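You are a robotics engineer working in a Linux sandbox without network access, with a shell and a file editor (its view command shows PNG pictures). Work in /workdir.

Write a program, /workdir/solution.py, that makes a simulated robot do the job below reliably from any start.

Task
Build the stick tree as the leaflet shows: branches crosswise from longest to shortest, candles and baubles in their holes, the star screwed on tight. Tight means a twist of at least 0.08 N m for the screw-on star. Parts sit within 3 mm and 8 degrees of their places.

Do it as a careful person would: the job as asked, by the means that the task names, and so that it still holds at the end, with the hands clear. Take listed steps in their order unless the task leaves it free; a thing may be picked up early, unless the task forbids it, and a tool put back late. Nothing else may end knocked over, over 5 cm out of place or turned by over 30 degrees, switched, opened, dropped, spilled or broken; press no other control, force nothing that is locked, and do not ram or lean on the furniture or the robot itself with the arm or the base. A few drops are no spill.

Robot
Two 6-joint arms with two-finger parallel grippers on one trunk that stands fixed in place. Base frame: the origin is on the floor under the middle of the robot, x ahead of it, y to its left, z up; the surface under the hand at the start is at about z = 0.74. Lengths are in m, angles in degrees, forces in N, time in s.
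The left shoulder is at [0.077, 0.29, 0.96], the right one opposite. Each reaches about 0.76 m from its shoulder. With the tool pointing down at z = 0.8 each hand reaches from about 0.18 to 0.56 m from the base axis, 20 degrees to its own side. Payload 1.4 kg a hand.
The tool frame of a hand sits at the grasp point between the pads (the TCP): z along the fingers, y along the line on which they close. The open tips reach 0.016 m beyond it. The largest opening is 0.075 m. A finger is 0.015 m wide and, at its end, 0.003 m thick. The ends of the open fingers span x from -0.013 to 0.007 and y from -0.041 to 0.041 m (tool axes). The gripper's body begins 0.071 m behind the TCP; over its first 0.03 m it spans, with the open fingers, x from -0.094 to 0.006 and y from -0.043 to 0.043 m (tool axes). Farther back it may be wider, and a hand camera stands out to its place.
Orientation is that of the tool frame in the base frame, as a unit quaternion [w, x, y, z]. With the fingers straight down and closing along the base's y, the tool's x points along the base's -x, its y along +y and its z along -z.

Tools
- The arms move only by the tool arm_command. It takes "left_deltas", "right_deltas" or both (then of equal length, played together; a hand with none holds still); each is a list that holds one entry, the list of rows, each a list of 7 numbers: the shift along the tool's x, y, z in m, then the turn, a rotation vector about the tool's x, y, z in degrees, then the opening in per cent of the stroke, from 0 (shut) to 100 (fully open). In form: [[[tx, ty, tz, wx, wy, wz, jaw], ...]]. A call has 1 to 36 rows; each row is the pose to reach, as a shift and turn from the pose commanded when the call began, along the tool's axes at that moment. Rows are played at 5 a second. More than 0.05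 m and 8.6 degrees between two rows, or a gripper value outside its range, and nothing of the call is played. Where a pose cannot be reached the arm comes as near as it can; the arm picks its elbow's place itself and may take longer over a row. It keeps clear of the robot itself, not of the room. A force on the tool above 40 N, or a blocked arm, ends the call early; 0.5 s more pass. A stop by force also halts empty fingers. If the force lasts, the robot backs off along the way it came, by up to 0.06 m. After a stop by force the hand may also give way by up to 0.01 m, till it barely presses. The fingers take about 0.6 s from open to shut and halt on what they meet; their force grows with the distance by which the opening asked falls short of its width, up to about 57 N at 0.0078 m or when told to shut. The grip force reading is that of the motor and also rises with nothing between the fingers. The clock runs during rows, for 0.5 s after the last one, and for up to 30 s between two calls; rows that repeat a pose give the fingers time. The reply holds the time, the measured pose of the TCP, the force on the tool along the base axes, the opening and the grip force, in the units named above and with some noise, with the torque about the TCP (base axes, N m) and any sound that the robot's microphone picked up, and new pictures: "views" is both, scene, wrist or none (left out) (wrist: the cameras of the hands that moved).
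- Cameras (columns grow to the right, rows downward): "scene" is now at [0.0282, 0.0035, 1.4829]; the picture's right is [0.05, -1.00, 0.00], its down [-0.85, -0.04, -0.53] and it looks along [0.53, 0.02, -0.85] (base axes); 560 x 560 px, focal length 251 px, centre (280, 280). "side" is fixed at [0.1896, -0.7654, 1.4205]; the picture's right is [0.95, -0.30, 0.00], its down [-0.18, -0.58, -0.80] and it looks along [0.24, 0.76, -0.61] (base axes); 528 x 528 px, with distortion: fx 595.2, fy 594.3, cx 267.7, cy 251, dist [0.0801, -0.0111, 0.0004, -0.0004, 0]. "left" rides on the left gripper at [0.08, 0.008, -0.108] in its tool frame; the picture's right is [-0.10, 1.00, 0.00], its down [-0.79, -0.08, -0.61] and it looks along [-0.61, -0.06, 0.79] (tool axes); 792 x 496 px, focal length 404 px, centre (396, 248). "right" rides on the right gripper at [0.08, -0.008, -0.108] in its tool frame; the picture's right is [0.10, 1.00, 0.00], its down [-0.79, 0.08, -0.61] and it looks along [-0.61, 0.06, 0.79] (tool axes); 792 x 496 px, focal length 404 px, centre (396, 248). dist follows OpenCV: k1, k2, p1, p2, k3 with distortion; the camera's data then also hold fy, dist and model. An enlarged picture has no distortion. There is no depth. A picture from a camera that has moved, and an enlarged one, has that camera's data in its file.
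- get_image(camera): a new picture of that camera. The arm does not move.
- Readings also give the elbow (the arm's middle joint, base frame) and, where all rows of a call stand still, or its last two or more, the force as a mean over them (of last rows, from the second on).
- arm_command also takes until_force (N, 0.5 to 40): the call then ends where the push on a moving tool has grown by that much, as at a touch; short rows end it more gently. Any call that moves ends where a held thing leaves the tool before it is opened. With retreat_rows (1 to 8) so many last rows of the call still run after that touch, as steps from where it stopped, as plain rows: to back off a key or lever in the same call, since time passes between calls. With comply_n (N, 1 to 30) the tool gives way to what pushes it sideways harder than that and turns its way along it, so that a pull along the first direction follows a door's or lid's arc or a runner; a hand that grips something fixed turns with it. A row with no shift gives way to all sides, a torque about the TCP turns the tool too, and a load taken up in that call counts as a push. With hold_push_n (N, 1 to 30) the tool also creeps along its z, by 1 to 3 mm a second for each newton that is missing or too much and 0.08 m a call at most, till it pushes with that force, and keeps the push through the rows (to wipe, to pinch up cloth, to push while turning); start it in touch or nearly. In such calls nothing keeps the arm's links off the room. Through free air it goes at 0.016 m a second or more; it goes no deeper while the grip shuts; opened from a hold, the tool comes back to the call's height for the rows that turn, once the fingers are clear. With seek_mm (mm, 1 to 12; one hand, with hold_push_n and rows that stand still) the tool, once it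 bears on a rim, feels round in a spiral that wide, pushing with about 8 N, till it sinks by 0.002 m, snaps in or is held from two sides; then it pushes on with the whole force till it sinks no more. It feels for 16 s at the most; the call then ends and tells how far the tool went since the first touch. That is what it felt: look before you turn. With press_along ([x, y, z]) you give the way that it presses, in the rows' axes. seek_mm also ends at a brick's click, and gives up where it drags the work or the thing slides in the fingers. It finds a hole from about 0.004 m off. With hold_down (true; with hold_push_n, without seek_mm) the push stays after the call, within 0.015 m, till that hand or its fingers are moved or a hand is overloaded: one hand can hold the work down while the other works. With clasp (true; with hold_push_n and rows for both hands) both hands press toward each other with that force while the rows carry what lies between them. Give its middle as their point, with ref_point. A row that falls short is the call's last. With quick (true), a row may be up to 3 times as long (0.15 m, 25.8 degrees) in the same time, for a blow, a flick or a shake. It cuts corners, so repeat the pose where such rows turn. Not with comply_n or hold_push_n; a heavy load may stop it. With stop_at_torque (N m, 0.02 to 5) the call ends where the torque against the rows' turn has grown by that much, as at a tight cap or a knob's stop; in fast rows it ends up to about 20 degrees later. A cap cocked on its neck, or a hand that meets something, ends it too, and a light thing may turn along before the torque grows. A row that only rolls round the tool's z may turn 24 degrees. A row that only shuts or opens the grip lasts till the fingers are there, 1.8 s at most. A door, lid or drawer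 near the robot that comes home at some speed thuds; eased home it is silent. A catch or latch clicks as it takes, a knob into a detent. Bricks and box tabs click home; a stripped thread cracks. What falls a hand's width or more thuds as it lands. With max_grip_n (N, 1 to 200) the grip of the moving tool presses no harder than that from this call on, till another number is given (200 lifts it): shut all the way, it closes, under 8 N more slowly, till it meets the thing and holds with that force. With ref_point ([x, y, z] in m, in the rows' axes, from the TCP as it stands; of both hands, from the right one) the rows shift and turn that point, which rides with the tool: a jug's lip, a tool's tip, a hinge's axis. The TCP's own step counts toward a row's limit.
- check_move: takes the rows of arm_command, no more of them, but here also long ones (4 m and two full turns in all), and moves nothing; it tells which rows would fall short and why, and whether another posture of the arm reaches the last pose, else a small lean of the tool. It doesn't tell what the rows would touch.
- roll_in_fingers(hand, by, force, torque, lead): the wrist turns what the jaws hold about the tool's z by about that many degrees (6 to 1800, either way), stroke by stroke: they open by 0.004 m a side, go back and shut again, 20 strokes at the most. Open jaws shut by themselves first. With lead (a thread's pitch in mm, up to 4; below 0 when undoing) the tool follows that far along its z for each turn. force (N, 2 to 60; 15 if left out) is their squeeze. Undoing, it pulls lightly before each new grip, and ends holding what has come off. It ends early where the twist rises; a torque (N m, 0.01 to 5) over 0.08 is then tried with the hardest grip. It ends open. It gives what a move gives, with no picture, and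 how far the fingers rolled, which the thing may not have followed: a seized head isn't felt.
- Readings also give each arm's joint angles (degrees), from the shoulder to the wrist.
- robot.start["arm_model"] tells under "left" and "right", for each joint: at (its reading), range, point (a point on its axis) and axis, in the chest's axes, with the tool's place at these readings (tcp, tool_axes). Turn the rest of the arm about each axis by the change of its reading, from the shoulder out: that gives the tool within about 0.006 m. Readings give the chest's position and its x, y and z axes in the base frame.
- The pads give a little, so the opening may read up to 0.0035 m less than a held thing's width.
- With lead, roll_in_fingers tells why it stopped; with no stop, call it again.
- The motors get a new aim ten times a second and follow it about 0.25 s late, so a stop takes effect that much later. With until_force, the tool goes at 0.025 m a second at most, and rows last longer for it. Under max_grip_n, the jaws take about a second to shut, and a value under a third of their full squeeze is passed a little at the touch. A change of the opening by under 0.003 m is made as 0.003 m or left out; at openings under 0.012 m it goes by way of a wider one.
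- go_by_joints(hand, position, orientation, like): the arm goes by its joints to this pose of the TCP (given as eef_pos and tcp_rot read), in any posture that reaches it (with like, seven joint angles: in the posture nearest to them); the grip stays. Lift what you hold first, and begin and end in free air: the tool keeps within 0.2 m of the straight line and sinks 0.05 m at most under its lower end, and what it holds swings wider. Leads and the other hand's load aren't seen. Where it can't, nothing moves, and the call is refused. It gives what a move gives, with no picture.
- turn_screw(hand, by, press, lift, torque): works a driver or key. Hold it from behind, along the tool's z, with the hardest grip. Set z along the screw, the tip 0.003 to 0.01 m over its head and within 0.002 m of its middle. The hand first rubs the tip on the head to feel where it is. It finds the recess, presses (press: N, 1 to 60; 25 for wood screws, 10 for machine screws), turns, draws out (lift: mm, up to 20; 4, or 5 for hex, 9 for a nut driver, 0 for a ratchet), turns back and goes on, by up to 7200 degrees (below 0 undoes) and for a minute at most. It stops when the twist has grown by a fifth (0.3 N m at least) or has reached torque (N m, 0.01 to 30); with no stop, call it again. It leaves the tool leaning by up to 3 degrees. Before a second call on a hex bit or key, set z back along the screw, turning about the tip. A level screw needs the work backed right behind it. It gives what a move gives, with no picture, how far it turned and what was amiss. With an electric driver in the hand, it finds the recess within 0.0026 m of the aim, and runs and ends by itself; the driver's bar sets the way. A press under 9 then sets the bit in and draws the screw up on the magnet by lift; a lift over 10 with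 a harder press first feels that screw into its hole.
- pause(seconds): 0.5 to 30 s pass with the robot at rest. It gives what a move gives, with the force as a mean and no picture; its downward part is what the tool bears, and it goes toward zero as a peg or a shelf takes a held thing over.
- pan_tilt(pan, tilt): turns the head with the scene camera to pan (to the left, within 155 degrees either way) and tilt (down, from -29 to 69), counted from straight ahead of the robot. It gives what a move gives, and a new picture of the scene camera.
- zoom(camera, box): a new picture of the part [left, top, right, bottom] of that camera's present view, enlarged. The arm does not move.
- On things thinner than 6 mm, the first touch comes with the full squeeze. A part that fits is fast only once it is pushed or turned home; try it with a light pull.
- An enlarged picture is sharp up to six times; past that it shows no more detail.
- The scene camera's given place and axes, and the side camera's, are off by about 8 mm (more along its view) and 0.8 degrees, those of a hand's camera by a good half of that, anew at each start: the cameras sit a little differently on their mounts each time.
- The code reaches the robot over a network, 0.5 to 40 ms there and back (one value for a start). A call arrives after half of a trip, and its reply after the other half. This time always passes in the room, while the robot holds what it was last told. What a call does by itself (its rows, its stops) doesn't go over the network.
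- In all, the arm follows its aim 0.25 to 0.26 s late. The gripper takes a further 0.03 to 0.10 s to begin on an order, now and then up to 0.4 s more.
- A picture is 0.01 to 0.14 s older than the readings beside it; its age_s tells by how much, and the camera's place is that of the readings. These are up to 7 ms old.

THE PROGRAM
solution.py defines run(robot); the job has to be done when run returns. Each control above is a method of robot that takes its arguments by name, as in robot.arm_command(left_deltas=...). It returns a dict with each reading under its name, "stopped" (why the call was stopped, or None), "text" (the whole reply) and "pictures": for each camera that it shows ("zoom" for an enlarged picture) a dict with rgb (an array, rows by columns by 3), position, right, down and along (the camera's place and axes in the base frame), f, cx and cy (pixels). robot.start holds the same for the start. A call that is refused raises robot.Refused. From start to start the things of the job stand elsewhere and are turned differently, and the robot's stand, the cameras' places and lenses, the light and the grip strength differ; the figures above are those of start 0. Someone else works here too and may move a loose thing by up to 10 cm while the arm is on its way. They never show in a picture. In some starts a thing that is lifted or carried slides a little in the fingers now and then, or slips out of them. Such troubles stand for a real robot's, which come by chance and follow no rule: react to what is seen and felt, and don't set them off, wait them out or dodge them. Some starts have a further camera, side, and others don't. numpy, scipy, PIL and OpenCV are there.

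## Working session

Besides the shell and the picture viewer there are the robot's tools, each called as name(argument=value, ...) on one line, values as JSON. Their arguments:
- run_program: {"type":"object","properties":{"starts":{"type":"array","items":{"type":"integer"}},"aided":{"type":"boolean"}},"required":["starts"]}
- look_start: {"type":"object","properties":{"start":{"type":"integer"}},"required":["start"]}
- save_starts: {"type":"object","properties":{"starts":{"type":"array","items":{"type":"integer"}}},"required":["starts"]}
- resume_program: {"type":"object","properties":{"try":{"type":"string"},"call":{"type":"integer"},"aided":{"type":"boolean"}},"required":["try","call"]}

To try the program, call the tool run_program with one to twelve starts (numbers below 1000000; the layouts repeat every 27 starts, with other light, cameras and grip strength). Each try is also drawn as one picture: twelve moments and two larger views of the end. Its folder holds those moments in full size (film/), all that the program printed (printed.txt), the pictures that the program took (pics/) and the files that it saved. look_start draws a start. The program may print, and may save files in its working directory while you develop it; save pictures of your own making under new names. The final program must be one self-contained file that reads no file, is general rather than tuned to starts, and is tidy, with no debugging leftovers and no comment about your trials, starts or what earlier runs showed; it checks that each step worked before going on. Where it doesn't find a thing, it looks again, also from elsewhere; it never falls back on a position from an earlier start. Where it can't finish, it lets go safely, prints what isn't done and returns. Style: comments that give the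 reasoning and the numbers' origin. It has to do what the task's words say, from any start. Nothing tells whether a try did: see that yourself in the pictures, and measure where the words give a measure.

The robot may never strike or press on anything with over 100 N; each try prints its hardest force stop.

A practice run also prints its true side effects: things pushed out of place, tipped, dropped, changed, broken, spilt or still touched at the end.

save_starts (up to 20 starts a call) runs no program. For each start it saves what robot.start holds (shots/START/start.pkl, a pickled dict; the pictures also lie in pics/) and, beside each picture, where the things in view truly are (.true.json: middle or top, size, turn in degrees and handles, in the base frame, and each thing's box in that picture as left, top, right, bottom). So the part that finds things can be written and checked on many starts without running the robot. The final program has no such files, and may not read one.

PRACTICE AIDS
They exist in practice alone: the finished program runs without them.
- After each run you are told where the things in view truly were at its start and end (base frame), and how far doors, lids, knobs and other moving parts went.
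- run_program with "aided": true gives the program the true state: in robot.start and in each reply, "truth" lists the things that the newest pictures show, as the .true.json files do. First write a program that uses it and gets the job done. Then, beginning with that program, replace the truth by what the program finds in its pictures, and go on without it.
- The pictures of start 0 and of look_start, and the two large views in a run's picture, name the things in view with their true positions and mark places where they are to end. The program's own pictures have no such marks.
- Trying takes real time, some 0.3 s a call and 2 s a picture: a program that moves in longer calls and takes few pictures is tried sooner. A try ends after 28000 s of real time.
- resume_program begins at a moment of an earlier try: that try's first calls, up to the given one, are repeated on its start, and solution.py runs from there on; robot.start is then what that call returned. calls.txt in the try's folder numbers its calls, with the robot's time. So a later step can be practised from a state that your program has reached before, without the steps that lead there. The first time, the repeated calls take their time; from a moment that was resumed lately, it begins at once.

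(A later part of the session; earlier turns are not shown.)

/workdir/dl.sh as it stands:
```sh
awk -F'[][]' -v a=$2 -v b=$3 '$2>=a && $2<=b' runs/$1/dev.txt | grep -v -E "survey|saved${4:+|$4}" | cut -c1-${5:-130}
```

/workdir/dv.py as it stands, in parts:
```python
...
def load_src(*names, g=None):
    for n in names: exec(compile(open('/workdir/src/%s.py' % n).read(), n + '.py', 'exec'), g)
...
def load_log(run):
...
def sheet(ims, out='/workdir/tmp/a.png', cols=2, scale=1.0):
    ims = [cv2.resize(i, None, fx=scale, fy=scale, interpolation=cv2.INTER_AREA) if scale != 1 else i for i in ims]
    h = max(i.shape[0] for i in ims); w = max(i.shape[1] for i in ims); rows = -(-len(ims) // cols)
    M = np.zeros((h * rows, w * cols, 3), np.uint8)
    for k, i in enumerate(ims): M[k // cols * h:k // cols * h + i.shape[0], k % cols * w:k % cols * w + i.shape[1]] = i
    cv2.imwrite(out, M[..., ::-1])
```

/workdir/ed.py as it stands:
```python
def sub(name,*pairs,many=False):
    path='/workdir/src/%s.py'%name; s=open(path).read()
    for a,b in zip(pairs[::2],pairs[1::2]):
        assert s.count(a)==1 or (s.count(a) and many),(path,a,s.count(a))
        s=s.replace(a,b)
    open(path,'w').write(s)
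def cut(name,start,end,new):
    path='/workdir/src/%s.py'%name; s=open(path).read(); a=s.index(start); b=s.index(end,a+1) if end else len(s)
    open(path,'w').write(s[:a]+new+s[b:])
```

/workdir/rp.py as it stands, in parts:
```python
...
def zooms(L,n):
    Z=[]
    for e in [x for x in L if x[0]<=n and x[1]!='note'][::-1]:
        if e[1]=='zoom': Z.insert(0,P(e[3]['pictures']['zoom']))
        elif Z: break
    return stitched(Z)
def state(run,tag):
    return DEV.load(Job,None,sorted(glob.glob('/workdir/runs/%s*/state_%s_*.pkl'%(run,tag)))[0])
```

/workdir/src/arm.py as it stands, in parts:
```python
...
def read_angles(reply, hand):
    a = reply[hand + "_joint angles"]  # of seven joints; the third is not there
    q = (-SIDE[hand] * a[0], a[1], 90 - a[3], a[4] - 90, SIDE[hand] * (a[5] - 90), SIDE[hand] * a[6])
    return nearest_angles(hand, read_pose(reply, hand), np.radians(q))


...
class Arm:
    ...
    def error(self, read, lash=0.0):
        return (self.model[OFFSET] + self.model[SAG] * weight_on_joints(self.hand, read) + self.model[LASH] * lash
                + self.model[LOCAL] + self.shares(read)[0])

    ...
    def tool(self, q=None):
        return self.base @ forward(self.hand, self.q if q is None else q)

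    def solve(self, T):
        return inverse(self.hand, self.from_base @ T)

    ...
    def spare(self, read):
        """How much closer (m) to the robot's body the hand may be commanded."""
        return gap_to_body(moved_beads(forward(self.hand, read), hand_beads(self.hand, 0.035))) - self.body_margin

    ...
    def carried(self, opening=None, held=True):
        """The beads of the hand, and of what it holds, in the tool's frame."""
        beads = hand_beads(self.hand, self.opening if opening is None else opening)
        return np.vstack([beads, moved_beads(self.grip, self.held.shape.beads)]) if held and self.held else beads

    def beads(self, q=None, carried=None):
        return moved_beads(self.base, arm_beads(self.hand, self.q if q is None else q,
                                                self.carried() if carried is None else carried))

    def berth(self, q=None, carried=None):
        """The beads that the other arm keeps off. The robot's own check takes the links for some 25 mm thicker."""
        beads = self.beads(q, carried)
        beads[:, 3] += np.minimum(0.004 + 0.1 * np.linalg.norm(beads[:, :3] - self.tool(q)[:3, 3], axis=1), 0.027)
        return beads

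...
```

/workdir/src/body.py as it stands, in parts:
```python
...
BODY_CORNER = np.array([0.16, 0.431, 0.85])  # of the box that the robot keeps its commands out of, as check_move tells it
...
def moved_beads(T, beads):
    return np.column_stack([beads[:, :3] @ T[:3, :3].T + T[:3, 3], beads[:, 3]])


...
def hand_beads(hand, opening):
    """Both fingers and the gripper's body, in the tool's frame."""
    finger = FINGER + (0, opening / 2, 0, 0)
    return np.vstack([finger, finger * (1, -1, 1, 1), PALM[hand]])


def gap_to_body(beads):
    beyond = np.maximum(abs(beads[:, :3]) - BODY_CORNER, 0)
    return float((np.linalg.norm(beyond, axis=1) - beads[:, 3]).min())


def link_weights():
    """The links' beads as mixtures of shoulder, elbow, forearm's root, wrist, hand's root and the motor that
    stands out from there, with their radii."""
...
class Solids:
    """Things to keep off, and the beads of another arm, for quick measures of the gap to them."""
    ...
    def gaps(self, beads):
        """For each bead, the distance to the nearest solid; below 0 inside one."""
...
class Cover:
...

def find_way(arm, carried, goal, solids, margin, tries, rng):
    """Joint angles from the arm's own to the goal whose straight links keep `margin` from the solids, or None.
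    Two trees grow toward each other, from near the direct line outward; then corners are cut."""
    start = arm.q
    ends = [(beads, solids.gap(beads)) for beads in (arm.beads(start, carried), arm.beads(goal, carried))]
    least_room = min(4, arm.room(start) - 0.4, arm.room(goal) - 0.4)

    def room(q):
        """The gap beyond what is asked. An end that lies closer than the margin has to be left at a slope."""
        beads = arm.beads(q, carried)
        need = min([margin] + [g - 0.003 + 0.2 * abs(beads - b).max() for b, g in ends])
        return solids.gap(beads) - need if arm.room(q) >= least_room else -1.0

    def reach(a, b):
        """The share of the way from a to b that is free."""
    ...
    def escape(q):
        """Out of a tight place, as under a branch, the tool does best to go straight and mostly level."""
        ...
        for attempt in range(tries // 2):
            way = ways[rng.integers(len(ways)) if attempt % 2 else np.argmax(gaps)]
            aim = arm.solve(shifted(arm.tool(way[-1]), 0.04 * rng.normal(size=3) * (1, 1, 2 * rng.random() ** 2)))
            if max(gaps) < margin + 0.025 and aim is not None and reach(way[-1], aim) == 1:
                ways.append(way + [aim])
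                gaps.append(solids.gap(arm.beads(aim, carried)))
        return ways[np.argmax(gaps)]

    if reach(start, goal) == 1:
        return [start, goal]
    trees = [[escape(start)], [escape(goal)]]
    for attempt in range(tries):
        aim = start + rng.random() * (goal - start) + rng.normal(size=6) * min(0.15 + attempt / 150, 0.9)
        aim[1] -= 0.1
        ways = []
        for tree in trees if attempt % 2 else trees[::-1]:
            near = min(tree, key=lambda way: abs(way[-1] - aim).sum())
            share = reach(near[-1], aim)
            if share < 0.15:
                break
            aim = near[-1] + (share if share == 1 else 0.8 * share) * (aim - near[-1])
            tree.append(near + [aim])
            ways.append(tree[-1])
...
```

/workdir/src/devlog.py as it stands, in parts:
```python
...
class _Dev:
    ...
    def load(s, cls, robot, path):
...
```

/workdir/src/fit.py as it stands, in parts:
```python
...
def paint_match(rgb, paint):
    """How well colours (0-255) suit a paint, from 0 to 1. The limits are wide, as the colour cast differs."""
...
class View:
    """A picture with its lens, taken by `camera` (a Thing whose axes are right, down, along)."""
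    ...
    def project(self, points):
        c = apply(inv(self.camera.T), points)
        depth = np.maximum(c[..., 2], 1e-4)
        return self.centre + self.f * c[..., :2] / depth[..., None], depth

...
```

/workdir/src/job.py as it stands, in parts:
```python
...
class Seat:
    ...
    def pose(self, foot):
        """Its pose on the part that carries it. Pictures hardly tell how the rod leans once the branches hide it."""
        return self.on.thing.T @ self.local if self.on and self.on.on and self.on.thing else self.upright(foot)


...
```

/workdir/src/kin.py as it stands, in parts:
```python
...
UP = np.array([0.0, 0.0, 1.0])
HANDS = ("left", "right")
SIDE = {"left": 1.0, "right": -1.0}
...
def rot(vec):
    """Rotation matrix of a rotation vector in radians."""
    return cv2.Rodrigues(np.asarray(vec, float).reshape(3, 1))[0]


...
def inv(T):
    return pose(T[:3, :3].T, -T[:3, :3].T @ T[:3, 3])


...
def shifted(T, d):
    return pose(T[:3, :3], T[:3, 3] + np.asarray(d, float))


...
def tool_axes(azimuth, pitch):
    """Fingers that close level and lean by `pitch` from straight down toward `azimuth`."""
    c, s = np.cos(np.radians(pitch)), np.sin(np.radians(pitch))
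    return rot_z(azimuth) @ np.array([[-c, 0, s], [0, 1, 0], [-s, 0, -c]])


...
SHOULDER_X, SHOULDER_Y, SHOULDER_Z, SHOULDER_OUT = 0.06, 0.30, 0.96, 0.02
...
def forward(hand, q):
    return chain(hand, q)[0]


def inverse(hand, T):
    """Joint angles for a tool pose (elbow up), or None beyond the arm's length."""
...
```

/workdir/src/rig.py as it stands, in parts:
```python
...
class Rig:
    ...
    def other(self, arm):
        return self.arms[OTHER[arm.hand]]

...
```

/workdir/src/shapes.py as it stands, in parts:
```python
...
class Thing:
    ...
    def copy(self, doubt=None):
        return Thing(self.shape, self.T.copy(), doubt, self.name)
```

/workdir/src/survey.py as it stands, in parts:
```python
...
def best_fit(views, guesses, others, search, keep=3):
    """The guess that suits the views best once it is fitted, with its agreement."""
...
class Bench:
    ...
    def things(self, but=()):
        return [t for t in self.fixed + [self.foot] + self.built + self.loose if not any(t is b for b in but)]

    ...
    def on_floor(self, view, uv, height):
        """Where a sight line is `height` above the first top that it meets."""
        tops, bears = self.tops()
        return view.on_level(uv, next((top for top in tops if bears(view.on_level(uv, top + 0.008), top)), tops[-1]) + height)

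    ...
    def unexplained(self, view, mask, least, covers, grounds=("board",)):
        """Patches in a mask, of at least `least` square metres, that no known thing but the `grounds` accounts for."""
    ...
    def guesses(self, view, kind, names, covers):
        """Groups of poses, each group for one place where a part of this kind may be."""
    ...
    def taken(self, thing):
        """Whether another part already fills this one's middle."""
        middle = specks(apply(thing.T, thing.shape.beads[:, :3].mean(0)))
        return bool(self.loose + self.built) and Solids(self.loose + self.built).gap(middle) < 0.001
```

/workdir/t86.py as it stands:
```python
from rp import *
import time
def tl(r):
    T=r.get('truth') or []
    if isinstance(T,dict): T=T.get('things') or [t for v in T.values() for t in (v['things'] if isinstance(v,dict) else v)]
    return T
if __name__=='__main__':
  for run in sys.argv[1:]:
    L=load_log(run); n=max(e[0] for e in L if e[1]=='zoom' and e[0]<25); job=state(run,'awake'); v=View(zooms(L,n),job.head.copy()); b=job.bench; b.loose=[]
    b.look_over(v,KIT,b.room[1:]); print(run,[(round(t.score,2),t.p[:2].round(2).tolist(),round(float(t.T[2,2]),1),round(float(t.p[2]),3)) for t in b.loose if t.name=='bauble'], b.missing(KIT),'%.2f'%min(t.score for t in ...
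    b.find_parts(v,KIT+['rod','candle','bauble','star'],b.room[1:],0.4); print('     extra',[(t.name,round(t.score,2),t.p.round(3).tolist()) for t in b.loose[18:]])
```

```bash
cd /workdir && export OMP_NUM_THREADS=1 && grep survey runs/030_start40/dev.txt | sed -e "s/('branch[^)]*), //g; s/('candle[^)]*), //g" | cut -c1-250 | uniq -f1 | head; sh dl.sh 030_start40 874 905 "settle|   held|travel" 150 | tail -14; cat t107.py rp.py; cat > t112.py <<'EOF'
from dv import *
load_src('head','kin','shapes','fit','parts','body',g=globals())
import re
rows=[]
for d in sorted(glob.glob('runs/029_*')+glob.glob('runs/030_*')):
    run=d[5:]; 
    for n,name,kw,r in load_log(run):
        if name!='arm_command': continue
        for h in HANDS:
            if h+'_deltas' in kw:
                q=read_angles(r,h); sh=np.array([SHOULDER_X,SIDE[h]*SHOULDER_Y,SHOULDER_Z])
                B=moved_beads(forward(h,q),hand_beads(h,r[h+'_gripper_width']))
                p=B[:,:3]-sh; g=np.hypot(np.hypot(p[:,0],p[:,1]),np.maximum(p[:,2],0))-B[:,3]; i=g.argmin()
                bad="robot's body" in r['text']
                if g[i]<0.09 or bad: rows.append((g[i],run,n,h,bad,p[i].round(3),np.degrees(q).round()))
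for r in sorted(rows,key=lambda r:r[0])[:25]: print('%.3f'%r[0],*r[1:])
print([ (round(r[0],3),r[1],r[2]) for r in rows if r[4]])
EOF
python t112.py
```

```text
[10] survey [('star', [0.526, 0.038, 0.757]), ('rod', [0.52, 0.07, 0.749]), ('bauble', [0.523, -0.371, 0.749]), ('bauble', [0.392, 0.275, 0.749]), ('bauble', [0.348, 0.251, 0.749])] missing ['bauble']
[160] survey [('bauble', [0.523, -0.372, 0.749]), ('bauble', [0.392, 0.275, 0.749]), ('bauble', [0.348, 0.25, 0.749]), ('star', [0.473, -0.353, 0.757])] missing ['bauble']
[518] survey [('bauble', [0.523, -0.372, 0.749]), ('bauble', [0.392, 0.276, 0.749]), ('bauble', [0.347, 0.251, 0.749]), ('star', [0.473, -0.353, 0.757])] missing ['bauble']
[594] survey [('bauble', [0.523, -0.372, 0.749]), ('bauble', [0.392, 0.275, 0.749]), ('bauble', [0.347, 0.25, 0.749]), ('star', [0.47, -0.351, 0.758])] missing ['bauble']
[671] survey [('bauble', [0.524, -0.372, 0.749]), ('bauble', [0.392, 0.275, 0.749]), ('bauble', [0.347, 0.25, 0.749]), ('star', [0.47, -0.351, 0.758])] missing ['bauble']
[750] survey [('bauble', [0.524, -0.372, 0.749]), ('bauble', [0.392, 0.275, 0.749]), ('bauble', [0.347, 0.25, 0.749]), ('star', [0.471, -0.351, 0.757])] missing ['bauble']
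[874] left bauble 0.93 29 [-0.2  0.3  0.1  9.6  2.1  9.7] foot [ 0.5 -0.4  0.1 -0.2  0.1  2.8]
[874] fetch bauble 15 left cost 2.5 play 0.008 0.008 hold [-8.  0. 29.] [ 0.64  0.   -0.77]
[877] pick bauble score 0.98 seen 25 moved 0.0012 4.1 up 1.00
[879] pick bauble score 0.91 seen 27 moved 0.0007 3.7 up 1.00
[883] at grip [ 0.8 -0.8 -0.1] opening 0.0344 asked 0.035
[884] gripped 0.017 0.019
[885] lifted 0.91 27 grip off [-0.9  0.   0.6  0.   0.   0. ]
[889] carried bauble score 0.94 slid 0.0025 0.9 cost 1.4 play 0.008 hands 2
[893] line up bauble score 0.89 29 on 0.98 129 [0.3 0.  0.2] [0.5 0.1 0. ] model [-0.  0. -0.]
[896] tip [ 0.2 -0.   7.3] scores 0.87 0.95 carrier [-0.  7.] 90.9
[901] left bauble 0.96 29 [  0.4  -0.1  -0.1  -0.1 -15.8   6.3] foot [ 5.1 -1.9  0.1 -0.2  0.1  2.8]
[901] fetch bauble 16 right cost 2.7 play 0.008 0.008 hold [-8.  0. 29.] [ 0.64  0.   -0.77]
[904] pick bauble score 1.00 seen 23 moved 0.0005 4.7 up 1.00
from t86 import *
for run in sys.argv[1:]:
    L=load_log(run); n=max(e[0] for e in L if e[1]=='zoom' and e[0]<25); job=state(run,'awake'); v=View(zooms(L,n),job.head.copy()); b=job.bench; b.loose=[]
    TR={(tuple(t['centre']),t['tilt']) for e in L if e[0]<44 and e[1]!='note' for t in tl(e[3]) if 'bauble' in t['name']}
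    t0=time.time(); b.look_over(v,KIT,b.room[1:]); out=[]
    for t in b.loose:
        if t.name=='bauble':
            c=apply(t.T,0.0155*UP); x=min(TR,key=lambda x:np.linalg.norm(x[0]-c)); tilt=np.degrees(np.arccos(t.T[2,2]))
            if np.linalg.norm(x[0]-c)>0.04: out.append('?(%.2f %.2f %.3f) %.0f u%d'%(*c,tilt,undecided(t)))
            elif abs(tilt-x[1])>10 or abs(c[2]-x[0][2])>0.003: out.append('BAD tilt %.0f/%d z %.3f/%.3f u%d'%(tilt,x[1],c[2],x[0][2],undecided(t)))
            else: out.append('ok u%d'%undecided(t))
    print(run,out,b.missing(KIT),'%.0f s'%(time.time()-t0))
"""replay helpers: a fake robot that answers picture calls from a log"""
from dv import *
import types
load_src('head','kin','shapes','fit','parts','body','survey','eye','arm','rig','plan','scout','handle','job','devlog',g=globals())
DEV.out=sys.stdout
def P(p): return dict(p,rgb=p['rgb'])
def zooms(L,n):
    Z=[]
    for e in [x for x in L if x[0]<=n and x[1]!='note'][::-1]:
        if e[1]=='zoom': Z.insert(0,P(e[3]['pictures']['zoom']))
        elif Z: break
    return stitched(Z)
def state(run,tag):
    return DEV.load(Job,None,sorted(glob.glob('/workdir/runs/%s*/state_%s_*.pkl'%(run,tag)))[0])Traceback (most recent call last):
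  File "/workdir/t112.py", line 11, in <module>
    q=read_angles(r,h); sh=np.array([SHOULDER_X,SIDE[h]*SHOULDER_Y,SHOULDER_Z])
      ^^^^^^^^^^^
NameError: name 'read_angles' is not defined
```

```bash
cd /workdir && export OMP_NUM_THREADS=1 && sed -i "s/'body',g=/'body','survey','eye','arm',g=/" t112.py && python t112.py; cat > t113.py <<'EOF'
from rp import *
run='030_start40'; L=load_log(run); job=state(run,'n13'); ims=[]
for n in (10,518,750):
    v=View(zooms(L,n),job.head.copy()); u,w=v.project([(0.496,-0.27,0.765)])[0][0]; k=4; h=45
    ims.append(cv2.warpAffine(np.uint8(v.rgb),np.array([[k,0,-(u-h)*k],[0,k,-(w-h)*k]]),(2*h*k,2*h*k),flags=cv2.INTER_CUBIC))
    b=job.bench
    for g in b.guesses(v,'bauble',['bauble'],b.room[1:]):
        t=g[0]; p0=t.p.copy(); r=best_fit([v],g,b.things()+b.room[1:],0.004,4)
        if abs(p0[1]+0.27)<0.03: print(n,p0,t.T[2,2],r[1],r[0].p, b.taken(r[0]))
    print([(b.on_floor(v,p.mean(0),0.02),a) for p,a in b.unexplained(v,paint_match(v.soft,'red')>0.5,0.05e-4,b.room[1:],("board","branch"))])
    print(v.soft[int(w)-6:int(w)+2:2,int(u)])
sheet(ims,cols=3)
EOF
python t113.py; grep -n "def paint_match" -B14 -A16 src/fit.py
```

```text
0.051 030_start48 602 left True [0.039 0.051 0.029] [  6. -55. -54. -29. -30. -37.]
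0.066 030_start53 70 left True [0.04  0.023 0.071] [ -1. -45. -46. -33.   1.  -7.]
0.067 030_start40 743 right True [0.063 0.03  0.034] [ 37. -34. -45. -13.   1.  63.]
0.068 030_start40 587 right True [0.064 0.031 0.033] [ 37. -34. -45. -13.   1.  63.]
0.068 030_start40 664 right True [0.063 0.031 0.033] [ 37. -34. -45. -13.   1.  63.]
0.076 030_start48 603 left False [0.029 0.061 0.067] [ 15. -53. -44. -16. -35. -47.]
0.079 030_start40 588 right False [0.074 0.028 0.015] [ 37. -33. -35.  -4.   1.  65.]
0.080 030_start40 744 right False [0.075 0.027 0.015] [ 36. -33. -35.  -4.   1.  65.]
0.080 030_start40 665 right False [0.074 0.029 0.016] [ 37. -33. -35.  -4.   1.  64.]
0.084 030_start40 659 left False [ 0.083 -0.03   0.031] [-30. -26. -43. -15.   0. -62.]
0.086 030_start40 581 right False [0.047 0.079 0.029] [ 57. -28. -43. -18.   1.  47.]
0.086 030_start40 737 right False [0.048 0.079 0.029] [ 57. -27. -43. -17.   1.  48.]
0.087 030_start40 656 right False [0.048 0.08  0.029] [ 57. -27. -43. -18.   1.  48.]
0.338 030_start34 546 right True [ 0.215  0.285 -0.002] [ 67.  49.  17. -24.  -8.  36.]
[(np.float64(0.338), '030_start34', 546), (np.float64(0.068), '030_start40', 587), (np.float64(0.068), '030_start40', 664), (np.float64(0.067), '030_start40', 743), (np.float64(0.051), '030_start48', 602), (np.float64(0.066), '030_start53', 70)]
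10 [ 0.5181 -0.2814  0.7507] 0.9999957700767377 0.16623827264885116 [ 0.5185 -0.2815  0.7508] False
[(array([ 0.4876, -0.2694,  0.769 ]), np.float64(1.6239820007502745e-05))]
[[239.1394  88.7575 102.021 ]
 [220.9528  53.8438  69.5743]
 [214.1582  40.2358  55.0055]
 [196.8085  34.5856  46.5243]]
518 [ 0.5181 -0.2814  0.7507] 0.9999956905093339 0.16623016182668804 [ 0.5185 -0.2815  0.7508] False
[(array([ 0.339 , -0.5722,  0.76  ]), np.float64(0.02003578236882097)), (array([ 0.4879, -0.2691,  0.769 ]), np.float64(2.5379058170512517e-05)), (array([0.643 , 0.2092, 0.76  ]), np.float64(1.826653878283746e-05))]
[[240.3124  91.9973 105.7609]
 [223.834   60.015   74.4429]
 [212.9748  39.8478  53.766 ]
 [202.6891  32.0103  46.2799]]
750 [ 0.5181 -0.2814  0.7507] 0.9999957517663937 0.16623635726609615 [ 0.5185 -0.2815  0.7508] False
[(array([ 0.4878, -0.2693,  0.769 ]), np.float64(2.5379944436640925e-05)), (array([0.643 , 0.2092, 0.76  ]), np.float64(1.826653878283746e-05))]
[[241.5641  91.7653 106.1809]
 [226.0126  58.5336  75.4779]
 [213.6576  41.0279  55.912 ]
 [202.2151  32.579   46.1439]]
1-# ---------------------------------------------------------------- fitting shapes to pictures
2-
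3-
4:def paint_match(rgb, paint):
5-    """How well colours (0-255) suit a paint, from 0 to 1. The limits are wide, as the colour cast differs."""
6-    r, g, b = (rgb[..., i].astype(np.float32) + 4 for i in range(3))
7-
8-    def above(x, low, high):
9-        return np.clip((x - low) / (high - low), 0, 1)
10-
11-    if paint == "green":
12-        return above(g / np.maximum(r, b), 1.15, 1.35)
13-    if paint == "red":
14-        return above(r / g, 1.5, 1.9) * above(b / g, 0.6, 0.8)
15-    if paint == "brown":
16-        return above(r / g, 1.02, 1.15) * above(-r / g, -4.0, -3.0)
17-    if paint == "wood":
18-        return above(r / b, 1.15, 1.4) * above(r / g, 0.8, 0.9) * above(-r / g, -2.2, -1.8)
19-    if paint == "white":
20-        return above(np.minimum(np.minimum(r, g), b) / np.maximum(r, g), 0.4, 0.6) * above(g, 25, 50)
```

View /workdir/tmp/a.png

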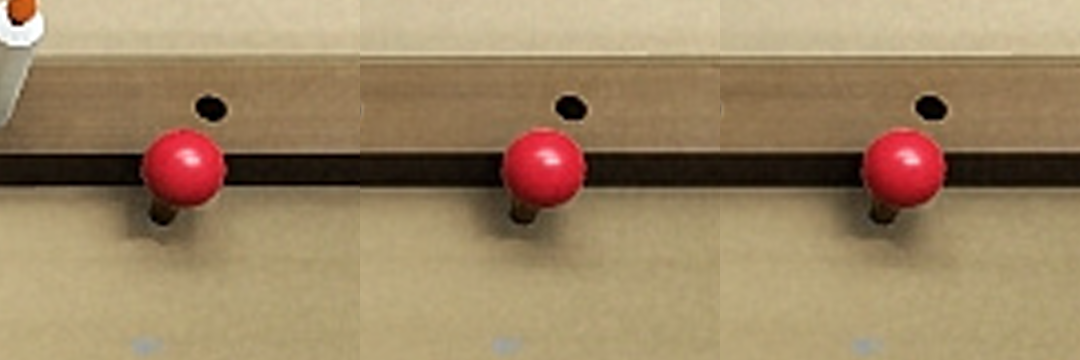

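```bash
cd /workdir && export OMP_NUM_THREADS=1 && sh dl.sh 030_start40 44 175 "line up|settle|   held|pick|lowered|at grip|gripped" 140 | uniq | grep -v "travel.*None" | tail -14; cat > t114.py <<'EOF'
from rp import *
def at(run,tag,n):
    L=load_log(run); job=state(run,tag); r=[e for e in L if e[0]<=n and 'left_eef_pos' in e[3]][-1][3]
    for a in job.arms.values(): a.read=read_angles(r,a.hand); a.opening=r[a.hand+'_gripper_width']
    return job,L
def closest(job,arm,B,k=4):
    R=[]
    for t in job.bench.things()+job.bench.room+[job.bench.carpet]:
        g=Solids([t]).gaps(B); R.append((round(g.min(),4),t.name,B[g.argmin(),:3].round(3)))
    return sorted(R,key=lambda r:r[0])[:k]
if __name__=='__main__':
    job,L=at('030_start34','n17',546); arm=job.arms['right']; print(closest(job,arm,arm.beads(),2), arm.spare(arm.read))
    job,L=at('030_start40','n2',154); arm=job.arms['left']
    t=[t for t in job.bench.loose if t.name=='branch 2'][0]; job.bench.loose.remove(t)
    T=[x[1] for e in L if e[1]=='note' and e[0]==154 for x in e[2]['things'] if x[0]=='branch 2'][0]
    arm.held,arm.grip=t,inv(arm.tool())@T
    print(np.degrees(arm.q).round(),arm.room(arm.q),arm.tool()[:3,3],T[:3,3],T[:3,0]); print(closest(job,arm,arm.beads()))
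    pickle.dump((arm.read,arm.grip),open('tmp/c40.pkl','wb'))
    goal=arm.solve(pose(tool_axes(0, 40), (0.38, 0.28 * SIDE[arm.hand], 1.02))); print(closest(job,arm,arm.beads(goal)), np.degrees(goal).round())
    solids = Solids(job.bench.things() + job.bench.room + [job.bench.carpet], job.other(arm).berth())
    for k in range(4):
        for margin,tries in ((0.022, 120), (0.01, 300), (0.004, 600)):
            t0=time.time(); w=find_way(arm,arm.carried(),goal,solids,margin+arm.unsure,tries,job.rng); print(margin,w and len(w),'%.1f'%(time.time()-t0),end='; ')
        print()
EOF
python t114.py
```

```text
[108] carried branch 1 score 0.96 slid 0.0008 0.4 cost 1.5 play 0.008 hands 2
[113] put down branch 1 score 1.00 off 0.0039 0.4 
[113] fetch branch 1 1 left cost 4.1 play 0.004 0.008 hold [-54.   0.   7.] [ 0.67  0.   -0.74]
[123] lifted 0.98 107 grip off [-0.9  0.3 -0.3 -1.9 -2.7  1.6]
[124] travel left 19 rows, miss [-0.2  0.8  2.9] [ 0.17 -0.33  0.08  0.12 -0.25 -0.14] branch 1
[128] carried branch 1 score 0.95 slid 0.0001 0.1 cost 1.3 play 0.008 hands 2
[143] left branch 1 0.98 81 [ 0.4 -0.4 -0.2 -1.6  3.   1.7] foot [ 0.4 -0.4  0.1 -0.1  0.   4.1]
[143] shift branch 2 left [ 0.45  -0.124  0.759] [0.361 0.174 0.759] 
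[154] lifted 0.99 59 grip off [-0.5 -0.5 -1.1  8.3 -1.8  5.4]
[154] TROUBLE no free way for the left arm
[157] travel left 78 rows, miss [-2.1 -0.3  1.4] [ 0.17 -0.48 -0.16  0.25 -0.07 -0.23] branch 2
[161] travel left 8 rows, miss [2.  0.  0.7] [ 0.15  0.39  0.43 -0.02 -0.23  0.04] branch 2
[167] travel left 18 rows, miss [-1.1  0.3 -1. ] [ 0.12  0.15 -0.17 -0.15  0.1   0.16] branch 2
[171] carried branch 2 score 0.99 slid 0.0002 0.2 cost 3.8 play 0.004 hands 2
[(np.float64(0.0248), 'stand', array([0.209, 0.099, 0.85 ])), (np.float64(0.0395), 'bauble', array([ 0.295, -0.028,  0.962]))] 0.02967993684920206
[-62.  52.  14. -58.  38.  59.] 41.243497369464 [ 0.3563 -0.1295  0.798 ] [ 0.4493 -0.123   0.7915] [0.9987 0.0506 0.0012]
[(np.float64(0.0076), 'branch 1', array([ 0.402, -0.125,  0.796])), (np.float64(0.0184), '', array([ 0.342, -0.12 ,  0.786])), (np.float64(0.0252), 'room', array([ 0.557, -0.127,  0.787])), (np.float64(0.027), 'rack', array([ 0.509, -0.129,  0.787]))]
[(np.float64(0.0738), 'stand', array([0.061, 0.295, 1.011])), (np.float64(0.1732), 'leaflet', array([0.58 , 0.289, 1.002])), (np.float64(0.1924), 'candle', array([0.521, 0.272, 1.004])), (np.float64(0.2144), 'candle', array([0.521, 0.272, 1.004]))] [ -3. -14. -24. -50.   2.   3.]Traceback (most recent call last):
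  File "/workdir/t114.py", line 23, in <module>
    t0=time.time(); w=find_way(arm,arm.carried(),goal,solids,margin+arm.unsure,tries,job.rng); print(margin,w and len(w),'%.1f'%(time.time()-t0),end='; ')
       ^^^^
NameError: name 'time' is not defined. Did you forget to import 'time'?
```

```bash
cd /workdir && export OMP_NUM_THREADS=1 && sed -i '1a import time' t114.py && python t114.py | tail -4; cat > t115.py <<'EOF'
from t114 import *
job,L=at('030_start34','n17',545); arm=job.arms['right']
e=[e for e in L if e[0]==546 and e[1]=='arm_command'][0]; T0=forward('right',arm.aim); print(e[3]['text'][:300]); print(e[3]['right_ft_force'], (T0[:3,3]-forward('right',arm.read)[:3,3]))
T0=forward('right',arm.read)
for i,r in enumerate(e[2]['right_deltas'][0]):
    T=T0@pose(rot(np.radians(r[3:6])),r[:3]); m=inverse('right',T); q=m+arm.error(m)
    if i>17: print(i+1,T[:3,3].round(3),closest(job,arm,arm.beads(q),1),'%.4f'%arm.spare(m))
print(arm.base[:3,3], arm.tool()[:3,3]-forward('right',arm.read)[:3,3])
EOF
python t115.py
```

```text
0.022 None 1.3; 0.01 None 3.9; 0.004 None 8.8; 
0.022 None 1.6; 0.01 None 4.0; 0.004 None 8.7; 
0.022 None 1.2; 0.01 None 3.0; 0.004 None 9.0; 
0.022 None 1.2; 0.01 None 2.9; 0.004 None 7.5; 
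time_s: 965.2
left_eef_pos: [0.2548, 0.4164, 0.9993]
left_tcp_rot: [-0.02, -0.028, 0.998, -0.043]
left_ft_force: [-1.0, -1.1, -0.2]
left_wrist_torque: [0.04, 0.01, 0.02]
left_gripper_width: 0.0744
left_finger_force: 0.2
left_joint angles: [-28.6, 2.7, 0.0, 98.1, 83.5, 86.6, -25.6]
left_elbow: [0.089
[0.0, 4.1, -0.7] [ 0.0026 -0.0016  0.0112]
19 [0.298 0.047 0.9  ] [(np.float64(0.0253), 'branch 8', array([ 0.34 , -0.065,  1.005]))] 0.1153
20 [0.29  0.048 0.885] [(np.float64(0.0243), 'branch 8', array([ 0.333, -0.058,  0.997]))] 0.1042
21 [0.282 0.048 0.871] [(np.float64(0.0265), 'branch 8', array([ 0.325, -0.05 ,  0.989]))] 0.0864
22 [0.274 0.048 0.857] [(np.float64(0.0281), 'bauble', array([ 0.317, -0.042,  0.98 ]))] 0.0678
23 [0.266 0.047 0.844] [(np.float64(0.0309), 'bauble', array([ 0.308, -0.035,  0.972]))] 0.0497
24 [0.257 0.046 0.83 ] [(np.float64(0.0363), 'stand', array([0.225, 0.109, 0.877]))] 0.0332
25 [0.248 0.044 0.817] [(np.float64(0.0257), 'stand', array([0.214, 0.109, 0.858]))] 0.0137
26 [0.241 0.043 0.806] [(np.float64(0.017), 'stand', array([0.206, 0.109, 0.843]))] 0.0014
27 [0.236 0.041 0.798] [(np.float64(0.0108), 'stand', array([0.199, 0.108, 0.831]))] -0.0053
28 [0.236 0.041 0.797] [(np.float64(0.0107), 'stand', array([0.199, 0.108, 0.829]))] -0.0053
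29 [0.236 0.041 0.797] [(np.float64(0.0107), 'stand', array([0.199, 0.108, 0.829]))] -0.0053
30 [0.236 0.041 0.797] [(np.float64(0.0107), 'stand', array([0.199, 0.108, 0.829]))] -0.0053
[ 0.0061 -0.0051  0.001 ] [ 0.0066 -0.0119 -0.018 ]
```

```bash
cd /workdir && export OMP_NUM_THREADS=1 && cp -r src src_bak12 && cat ed.py && python - <<'EOF'
from ed import *
sub('body','''    if reach(start, goal) == 1:
        return [start, goal]
    trees = [[escape(start)], [escape(goal)]]
    for attempt in range(tries):
        aim = start + rng.random() * (goal - start) + rng.normal(size=6) * min(0.15 + attempt / 150, 0.9)
        aim[1] -= 0.1
''','''    def rise(way):
        """Ways that go on straight up, at most till the tool is well over the finished tree."""
        tool = arm.tool(way[-1])
        aim = arm.solve(shifted(tool, 0.05 * UP))
        free = tool[2, 3] < 1.08 and aim is not None and reach(way[-1], aim) == 1
        return [way] + (rise(way + [aim]) if free else [])

    if reach(start, goal) == 1:
        return [start, goal]
    trees = [rise(escape(start)), rise(escape(goal))]
    lines = (start, goal), (trees[0][-1][-1], trees[1][-1][-1])
    for attempt in range(tries):
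        a, b = lines[attempt // 2 % 2 if attempt > 20 else 0]
        aim = a + rng.random() * (b - a) + rng.normal(size=6) * min(0.15 + attempt / 150, 0.9) * rng.uniform(0.4, 1)
        aim[1] -= 0.1
''',
'''    Two trees grow toward each other, from near the direct line outward; then corners are cut."""''',
'''    Two trees grow toward each other, outward from the direct line and from one high up; then corners are cut."""''',
'''def gap_to_body(beads):
    beyond = np.maximum(abs(beads[:, :3]) - BODY_CORNER, 0)
    return float((np.linalg.norm(beyond, axis=1) - beads[:, 3]).min())
''','''def gap_to_body(beads):
    """The robot also keeps a hand 70 mm from the axis of the column under each shoulder."""
    x, y, z = abs(beads[:, :3]).T
    box = np.linalg.norm(np.maximum(abs(beads[:, :3]) - BODY_CORNER, 0), axis=1)
    column = np.linalg.norm([x - SHOULDER_X, y - SHOULDER_Y, np.maximum(z - SHOULDER_Z, 0)], axis=0) - 0.07
    return float((np.minimum(box, column) - beads[:, 3]).min())
''')
EOF
python t114.py | tail -4
```

```text
def sub(name,*pairs,many=False):
    path='/workdir/src/%s.py'%name; s=open(path).read()
    for a,b in zip(pairs[::2],pairs[1::2]):
        assert s.count(a)==1 or (s.count(a) and many),(path,a,s.count(a))
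        s=s.replace(a,b)
    open(path,'w').write(s)
def cut(name,start,end,new):
    path='/workdir/src/%s.py'%name; s=open(path).read(); a=s.index(start); b=s.index(end,a+1) if end else len(s)
    open(path,'w').write(s[:a]+new+s[b:])
0.022 None 1.3; 0.01 None 3.5; 0.004 None 7.4; 
0.022 None 1.1; 0.01 None 3.4; 0.004 None 7.5; 
0.022 None 1.3; 0.01 None 2.9; 0.004 None 7.0; 
0.022 None 1.3; 0.01 None 3.6; 0.004 None 8.2; 
```

```bash
cd /workdir && export OMP_NUM_THREADS=1 && cat > t116.py <<'EOF'
from t114 import *
job,L=at('030_start40','n2',154); arm=job.arms['left']
t=[t for t in job.bench.loose if t.name=='branch 2'][0]; job.bench.loose.remove(t)
arm.read,arm.grip=pickle.load(open('tmp/c40.pkl','rb')); arm.held=t
print(arm.unsure)
for d in [(0,-.01,0),(0,-.02,0),(0,-.03,0),(0,-.04,0),(0,-.05,0),(0,-.07,0),(0,-.09,0),(0,-.05,.03),(0,-.05,.06),(0,-.05,.12),(0,-.05,.2),(0,-.05,.25),(0,0,.25),(0,0.1,.25),(-0.03,0,0),(-0.06,0,0)]:
    q=arm.solve(shifted(arm.tool(),d)); print(d,round(arm.room(q)),[(float(a),b,c) for a,b,c in closest(job,arm,arm.beads(q),2)])
EOF
python t116.py
```

```text
0.0008563180334268968
(0, -0.01, 0) 41 [(0.0076, 'branch 1', array([ 0.401, -0.126,  0.796])), (0.0184, '', array([ 0.342, -0.13 ,  0.786]))]
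(0, -0.02, 0) 40 [(0.0084, 'branch 1', array([ 0.401, -0.136,  0.796])), (0.0118, 'candle', array([ 0.521, -0.148,  0.787]))]
(0, -0.03, 0) 35 [(0.002, 'candle', array([ 0.521, -0.158,  0.787])), (0.0126, 'branch 3', array([ 0.342, -0.167,  0.786]))]
(0, -0.04, 0) 29 [(-0.0068, 'candle', array([ 0.521, -0.168,  0.787])), (0.0125, 'branch 3', array([ 0.342, -0.168,  0.786]))]
(0, -0.05, 0) 23 [(-0.0078, 'candle', array([ 0.521, -0.169,  0.787])), (0.0125, 'branch 3', array([ 0.342, -0.17 ,  0.786]))]
(0, -0.07, 0) 4 [(-0.0021, 'candle', array([ 0.52 , -0.18 ,  0.787])), (0.0125, 'branch 3', array([ 0.342, -0.19 ,  0.786]))]
(0, -0.09, 0) -90 [(0.0076, 'branch 1', array([ 0.402, -0.125,  0.796])), (0.0184, '', array([ 0.342, -0.12 ,  0.786]))]
(0, -0.05, 0.03) 19 [(-0.0021, 'candle', array([ 0.521, -0.169,  0.817])), (0.0291, 'branch 1', array([ 0.413, -0.166,  0.826]))]
(0, -0.05, 0.06) 13 [(0.0269, 'candle', array([ 0.521, -0.169,  0.847])), (0.0333, 'branch 1', array([ 0.413, -0.166,  0.846]))]
(0, -0.05, 0.12) -90 [(0.0076, 'branch 1', array([ 0.402, -0.125,  0.796])), (0.0184, '', array([ 0.342, -0.12 ,  0.786]))]
(0, -0.05, 0.2) -90 [(0.0076, 'branch 1', array([ 0.402, -0.125,  0.796])), (0.0184, '', array([ 0.342, -0.12 ,  0.786]))]
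(0, -0.05, 0.25) -90 [(0.0076, 'branch 1', array([ 0.402, -0.125,  0.796])), (0.0184, '', array([ 0.342, -0.12 ,  0.786]))]
(0, 0, 0.25) -90 [(0.0076, 'branch 1', array([ 0.402, -0.125,  0.796])), (0.0184, '', array([ 0.342, -0.12 ,  0.786]))]
(0, 0.1, 0.25) 20 [(0.0522, 'rod', array([ 0.401, -0.016,  1.036])), (0.0713, 'stand', array([0.077, 0.262, 1.008]))]
(-0.03, 0, 0) 12 [(0.0075, 'branch 1', array([ 0.407, -0.124,  0.797])), (0.0092, 'stand', array([ 0.187, -0.129,  0.828]))]
(-0.06, 0, 0) -11 [(-0.0208, 'stand', array([ 0.157, -0.129,  0.828])), (0.0075, 'branch 1', array([ 0.402, -0.131,  0.797]))]
```

```bash
cd /workdir && export OMP_NUM_THREADS=1 && python - <<'EOF'
from ed import *
old=open('src_bak12/body.py').read()
cut('body','def find_way',None,old[old.index('def find_way'):])
EOF
sed -n '1,/^class Bench/p' src/survey.py | sed -n '/^def best_fit/,/^def find_foot/p;/^def showed/,/^$/p;/^def undecided/,/^$/p;/^def silhouettes/,/^$/p'; grep -n "^def \|^class \|    def " src/fit.py src/shapes.py src/kin.py | cut -d: -f3- | tr -d '\n' | sed 's/    def/;/g' | cut -c1-2500
```

```text
def silhouettes(view, things, grow=0):
    """The pixels that the things cover."""
    mask = np.zeros(view.rgb.shape[:2], np.uint8)
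    for thing in things:
        for corners in thing.shape.corners:
            uv, depth = view.project(apply(thing.T, corners))
            if depth.min() > 0.02:
                cv2.fillConvexPoly(mask, cv2.convexHull(np.rint(uv).astype(np.int32)), 1)
    return cv2.dilate(mask, np.ones((2 * grow + 1,) * 2, np.uint8)) > 0

def showed(thing):
    """Whether the last look showed a part where it is thought to be. A bauble has few points, and gleams."""
    return thing.score > (0.55 if thing.name == "bauble" else 0.65)

def undecided(thing):
    """Whether the views so far leave it open if a bauble stands or lies. One clear view gives some 30 votes."""
    most = max(thing.votes.values(), default=0)
    return thing.found_from is not None and len({(tilt > 0, floor) for (tilt, _, floor), votes in thing.votes.items() if votes > most - 20}) != 1

def best_fit(views, guesses, others, search, keep=3):
    """The guess that suits the views best once it is fitted, with its agreement."""
    if len(guesses) > keep:
        def promise(guess):
            traces = [Trace(view, guess, others, max(4, view.pixels(search / 2, guess.p)), 5) for view in views]
            return sum(t.weight.sum() * t.best_shift(1)[1] for t in traces if t.n) / max(8, sum(t.weight.sum() for t in traces))
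        guesses = sorted(guesses, key=promise, reverse=True)[:keep]
    scores = []
    for guess in guesses:
        before, pairs = guess.T, [(view, guess) for view in views]
        scores.append(agreement(fit(pairs, others, search, (3, 2, 1.2), 5)) - 0.006 * surprise(guess, before))
    return guesses[int(np.argmax(scores))], max(scores)


def find_foot(view):
def paint_match(rgb, paint):; above(x, low, high):class View:; __init__(self, picture, camera):; fixed(self):; project(self, points):; pixels(self, length, at):; ray(self, uv):; on_level(self, uv, z):; inside(self, uv, margin=3):; shows(self, thing):; colours(self, uv):def told_pose(picture):def hidden(eye, points, things, margin):class Trace:; __init__(self, view, thing, others, reach, spacing):; best_shift(self, spread):; pick(self, width, shift=(0, 0)):; misfit(self):; agreement(self, within=1.5):def doubt_matrix(doubt):def surprise(thing, before):def leeway(view, thing):def fit(pairs, others=(), search=0.0, rounds=(4, 2, 1.2), spacing=7):class Shape:; __init__(self):; bounds(self):; volume(self):; box(self, size, z0, z1, at=(0, 0), frame=None, radius=0.0):; post(self, width, z0, z1, at=(0, 0)):; edge(self, a, b, n1, n2, paint, kind="sharp", radius=0.0, weight=1.0):; lump(self, points):; prism(self, outline, z0, z1, paint, taper=1.0, smooth=False, radius=0.0, low="sharp", high="sharp",; hole(self, outline, z, paint, up=1.0, weight=1.0):; ball(self, centre, r, paint):; outline_points(self, eye, spacing):; hides(self, eye, points, margin):def oblong(x, y=None, at=(0, 0)):def circle(diameter, at=(0, 0), n=32):class Thing:; __init__(self, shape, T, doubt=None, name="", carrier=None):; p(self):; copy(self, doubt=None):def unit(v):def cross(a, b):def rot(vec):def rotvec(R):def rot_z(deg):def pose(R=None, p=(0, 0,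 0)):def inv(T):def apply(T, pts):def shifted(T, d):def turned(T, vec, about):def gap(A, B):def difference(A, B):def displaced(T, d):def blend(A, B, s):def wrap(deg, period=360.0):def heading(v):def tool_axes(azimuth, pitch):def chain(hand, q):def known_chain(hand, q):def forward(hand, q):def inverse(hand, T):def elbow_bend(q):def room_in_joints(q):def jacobian(hand, q):
```

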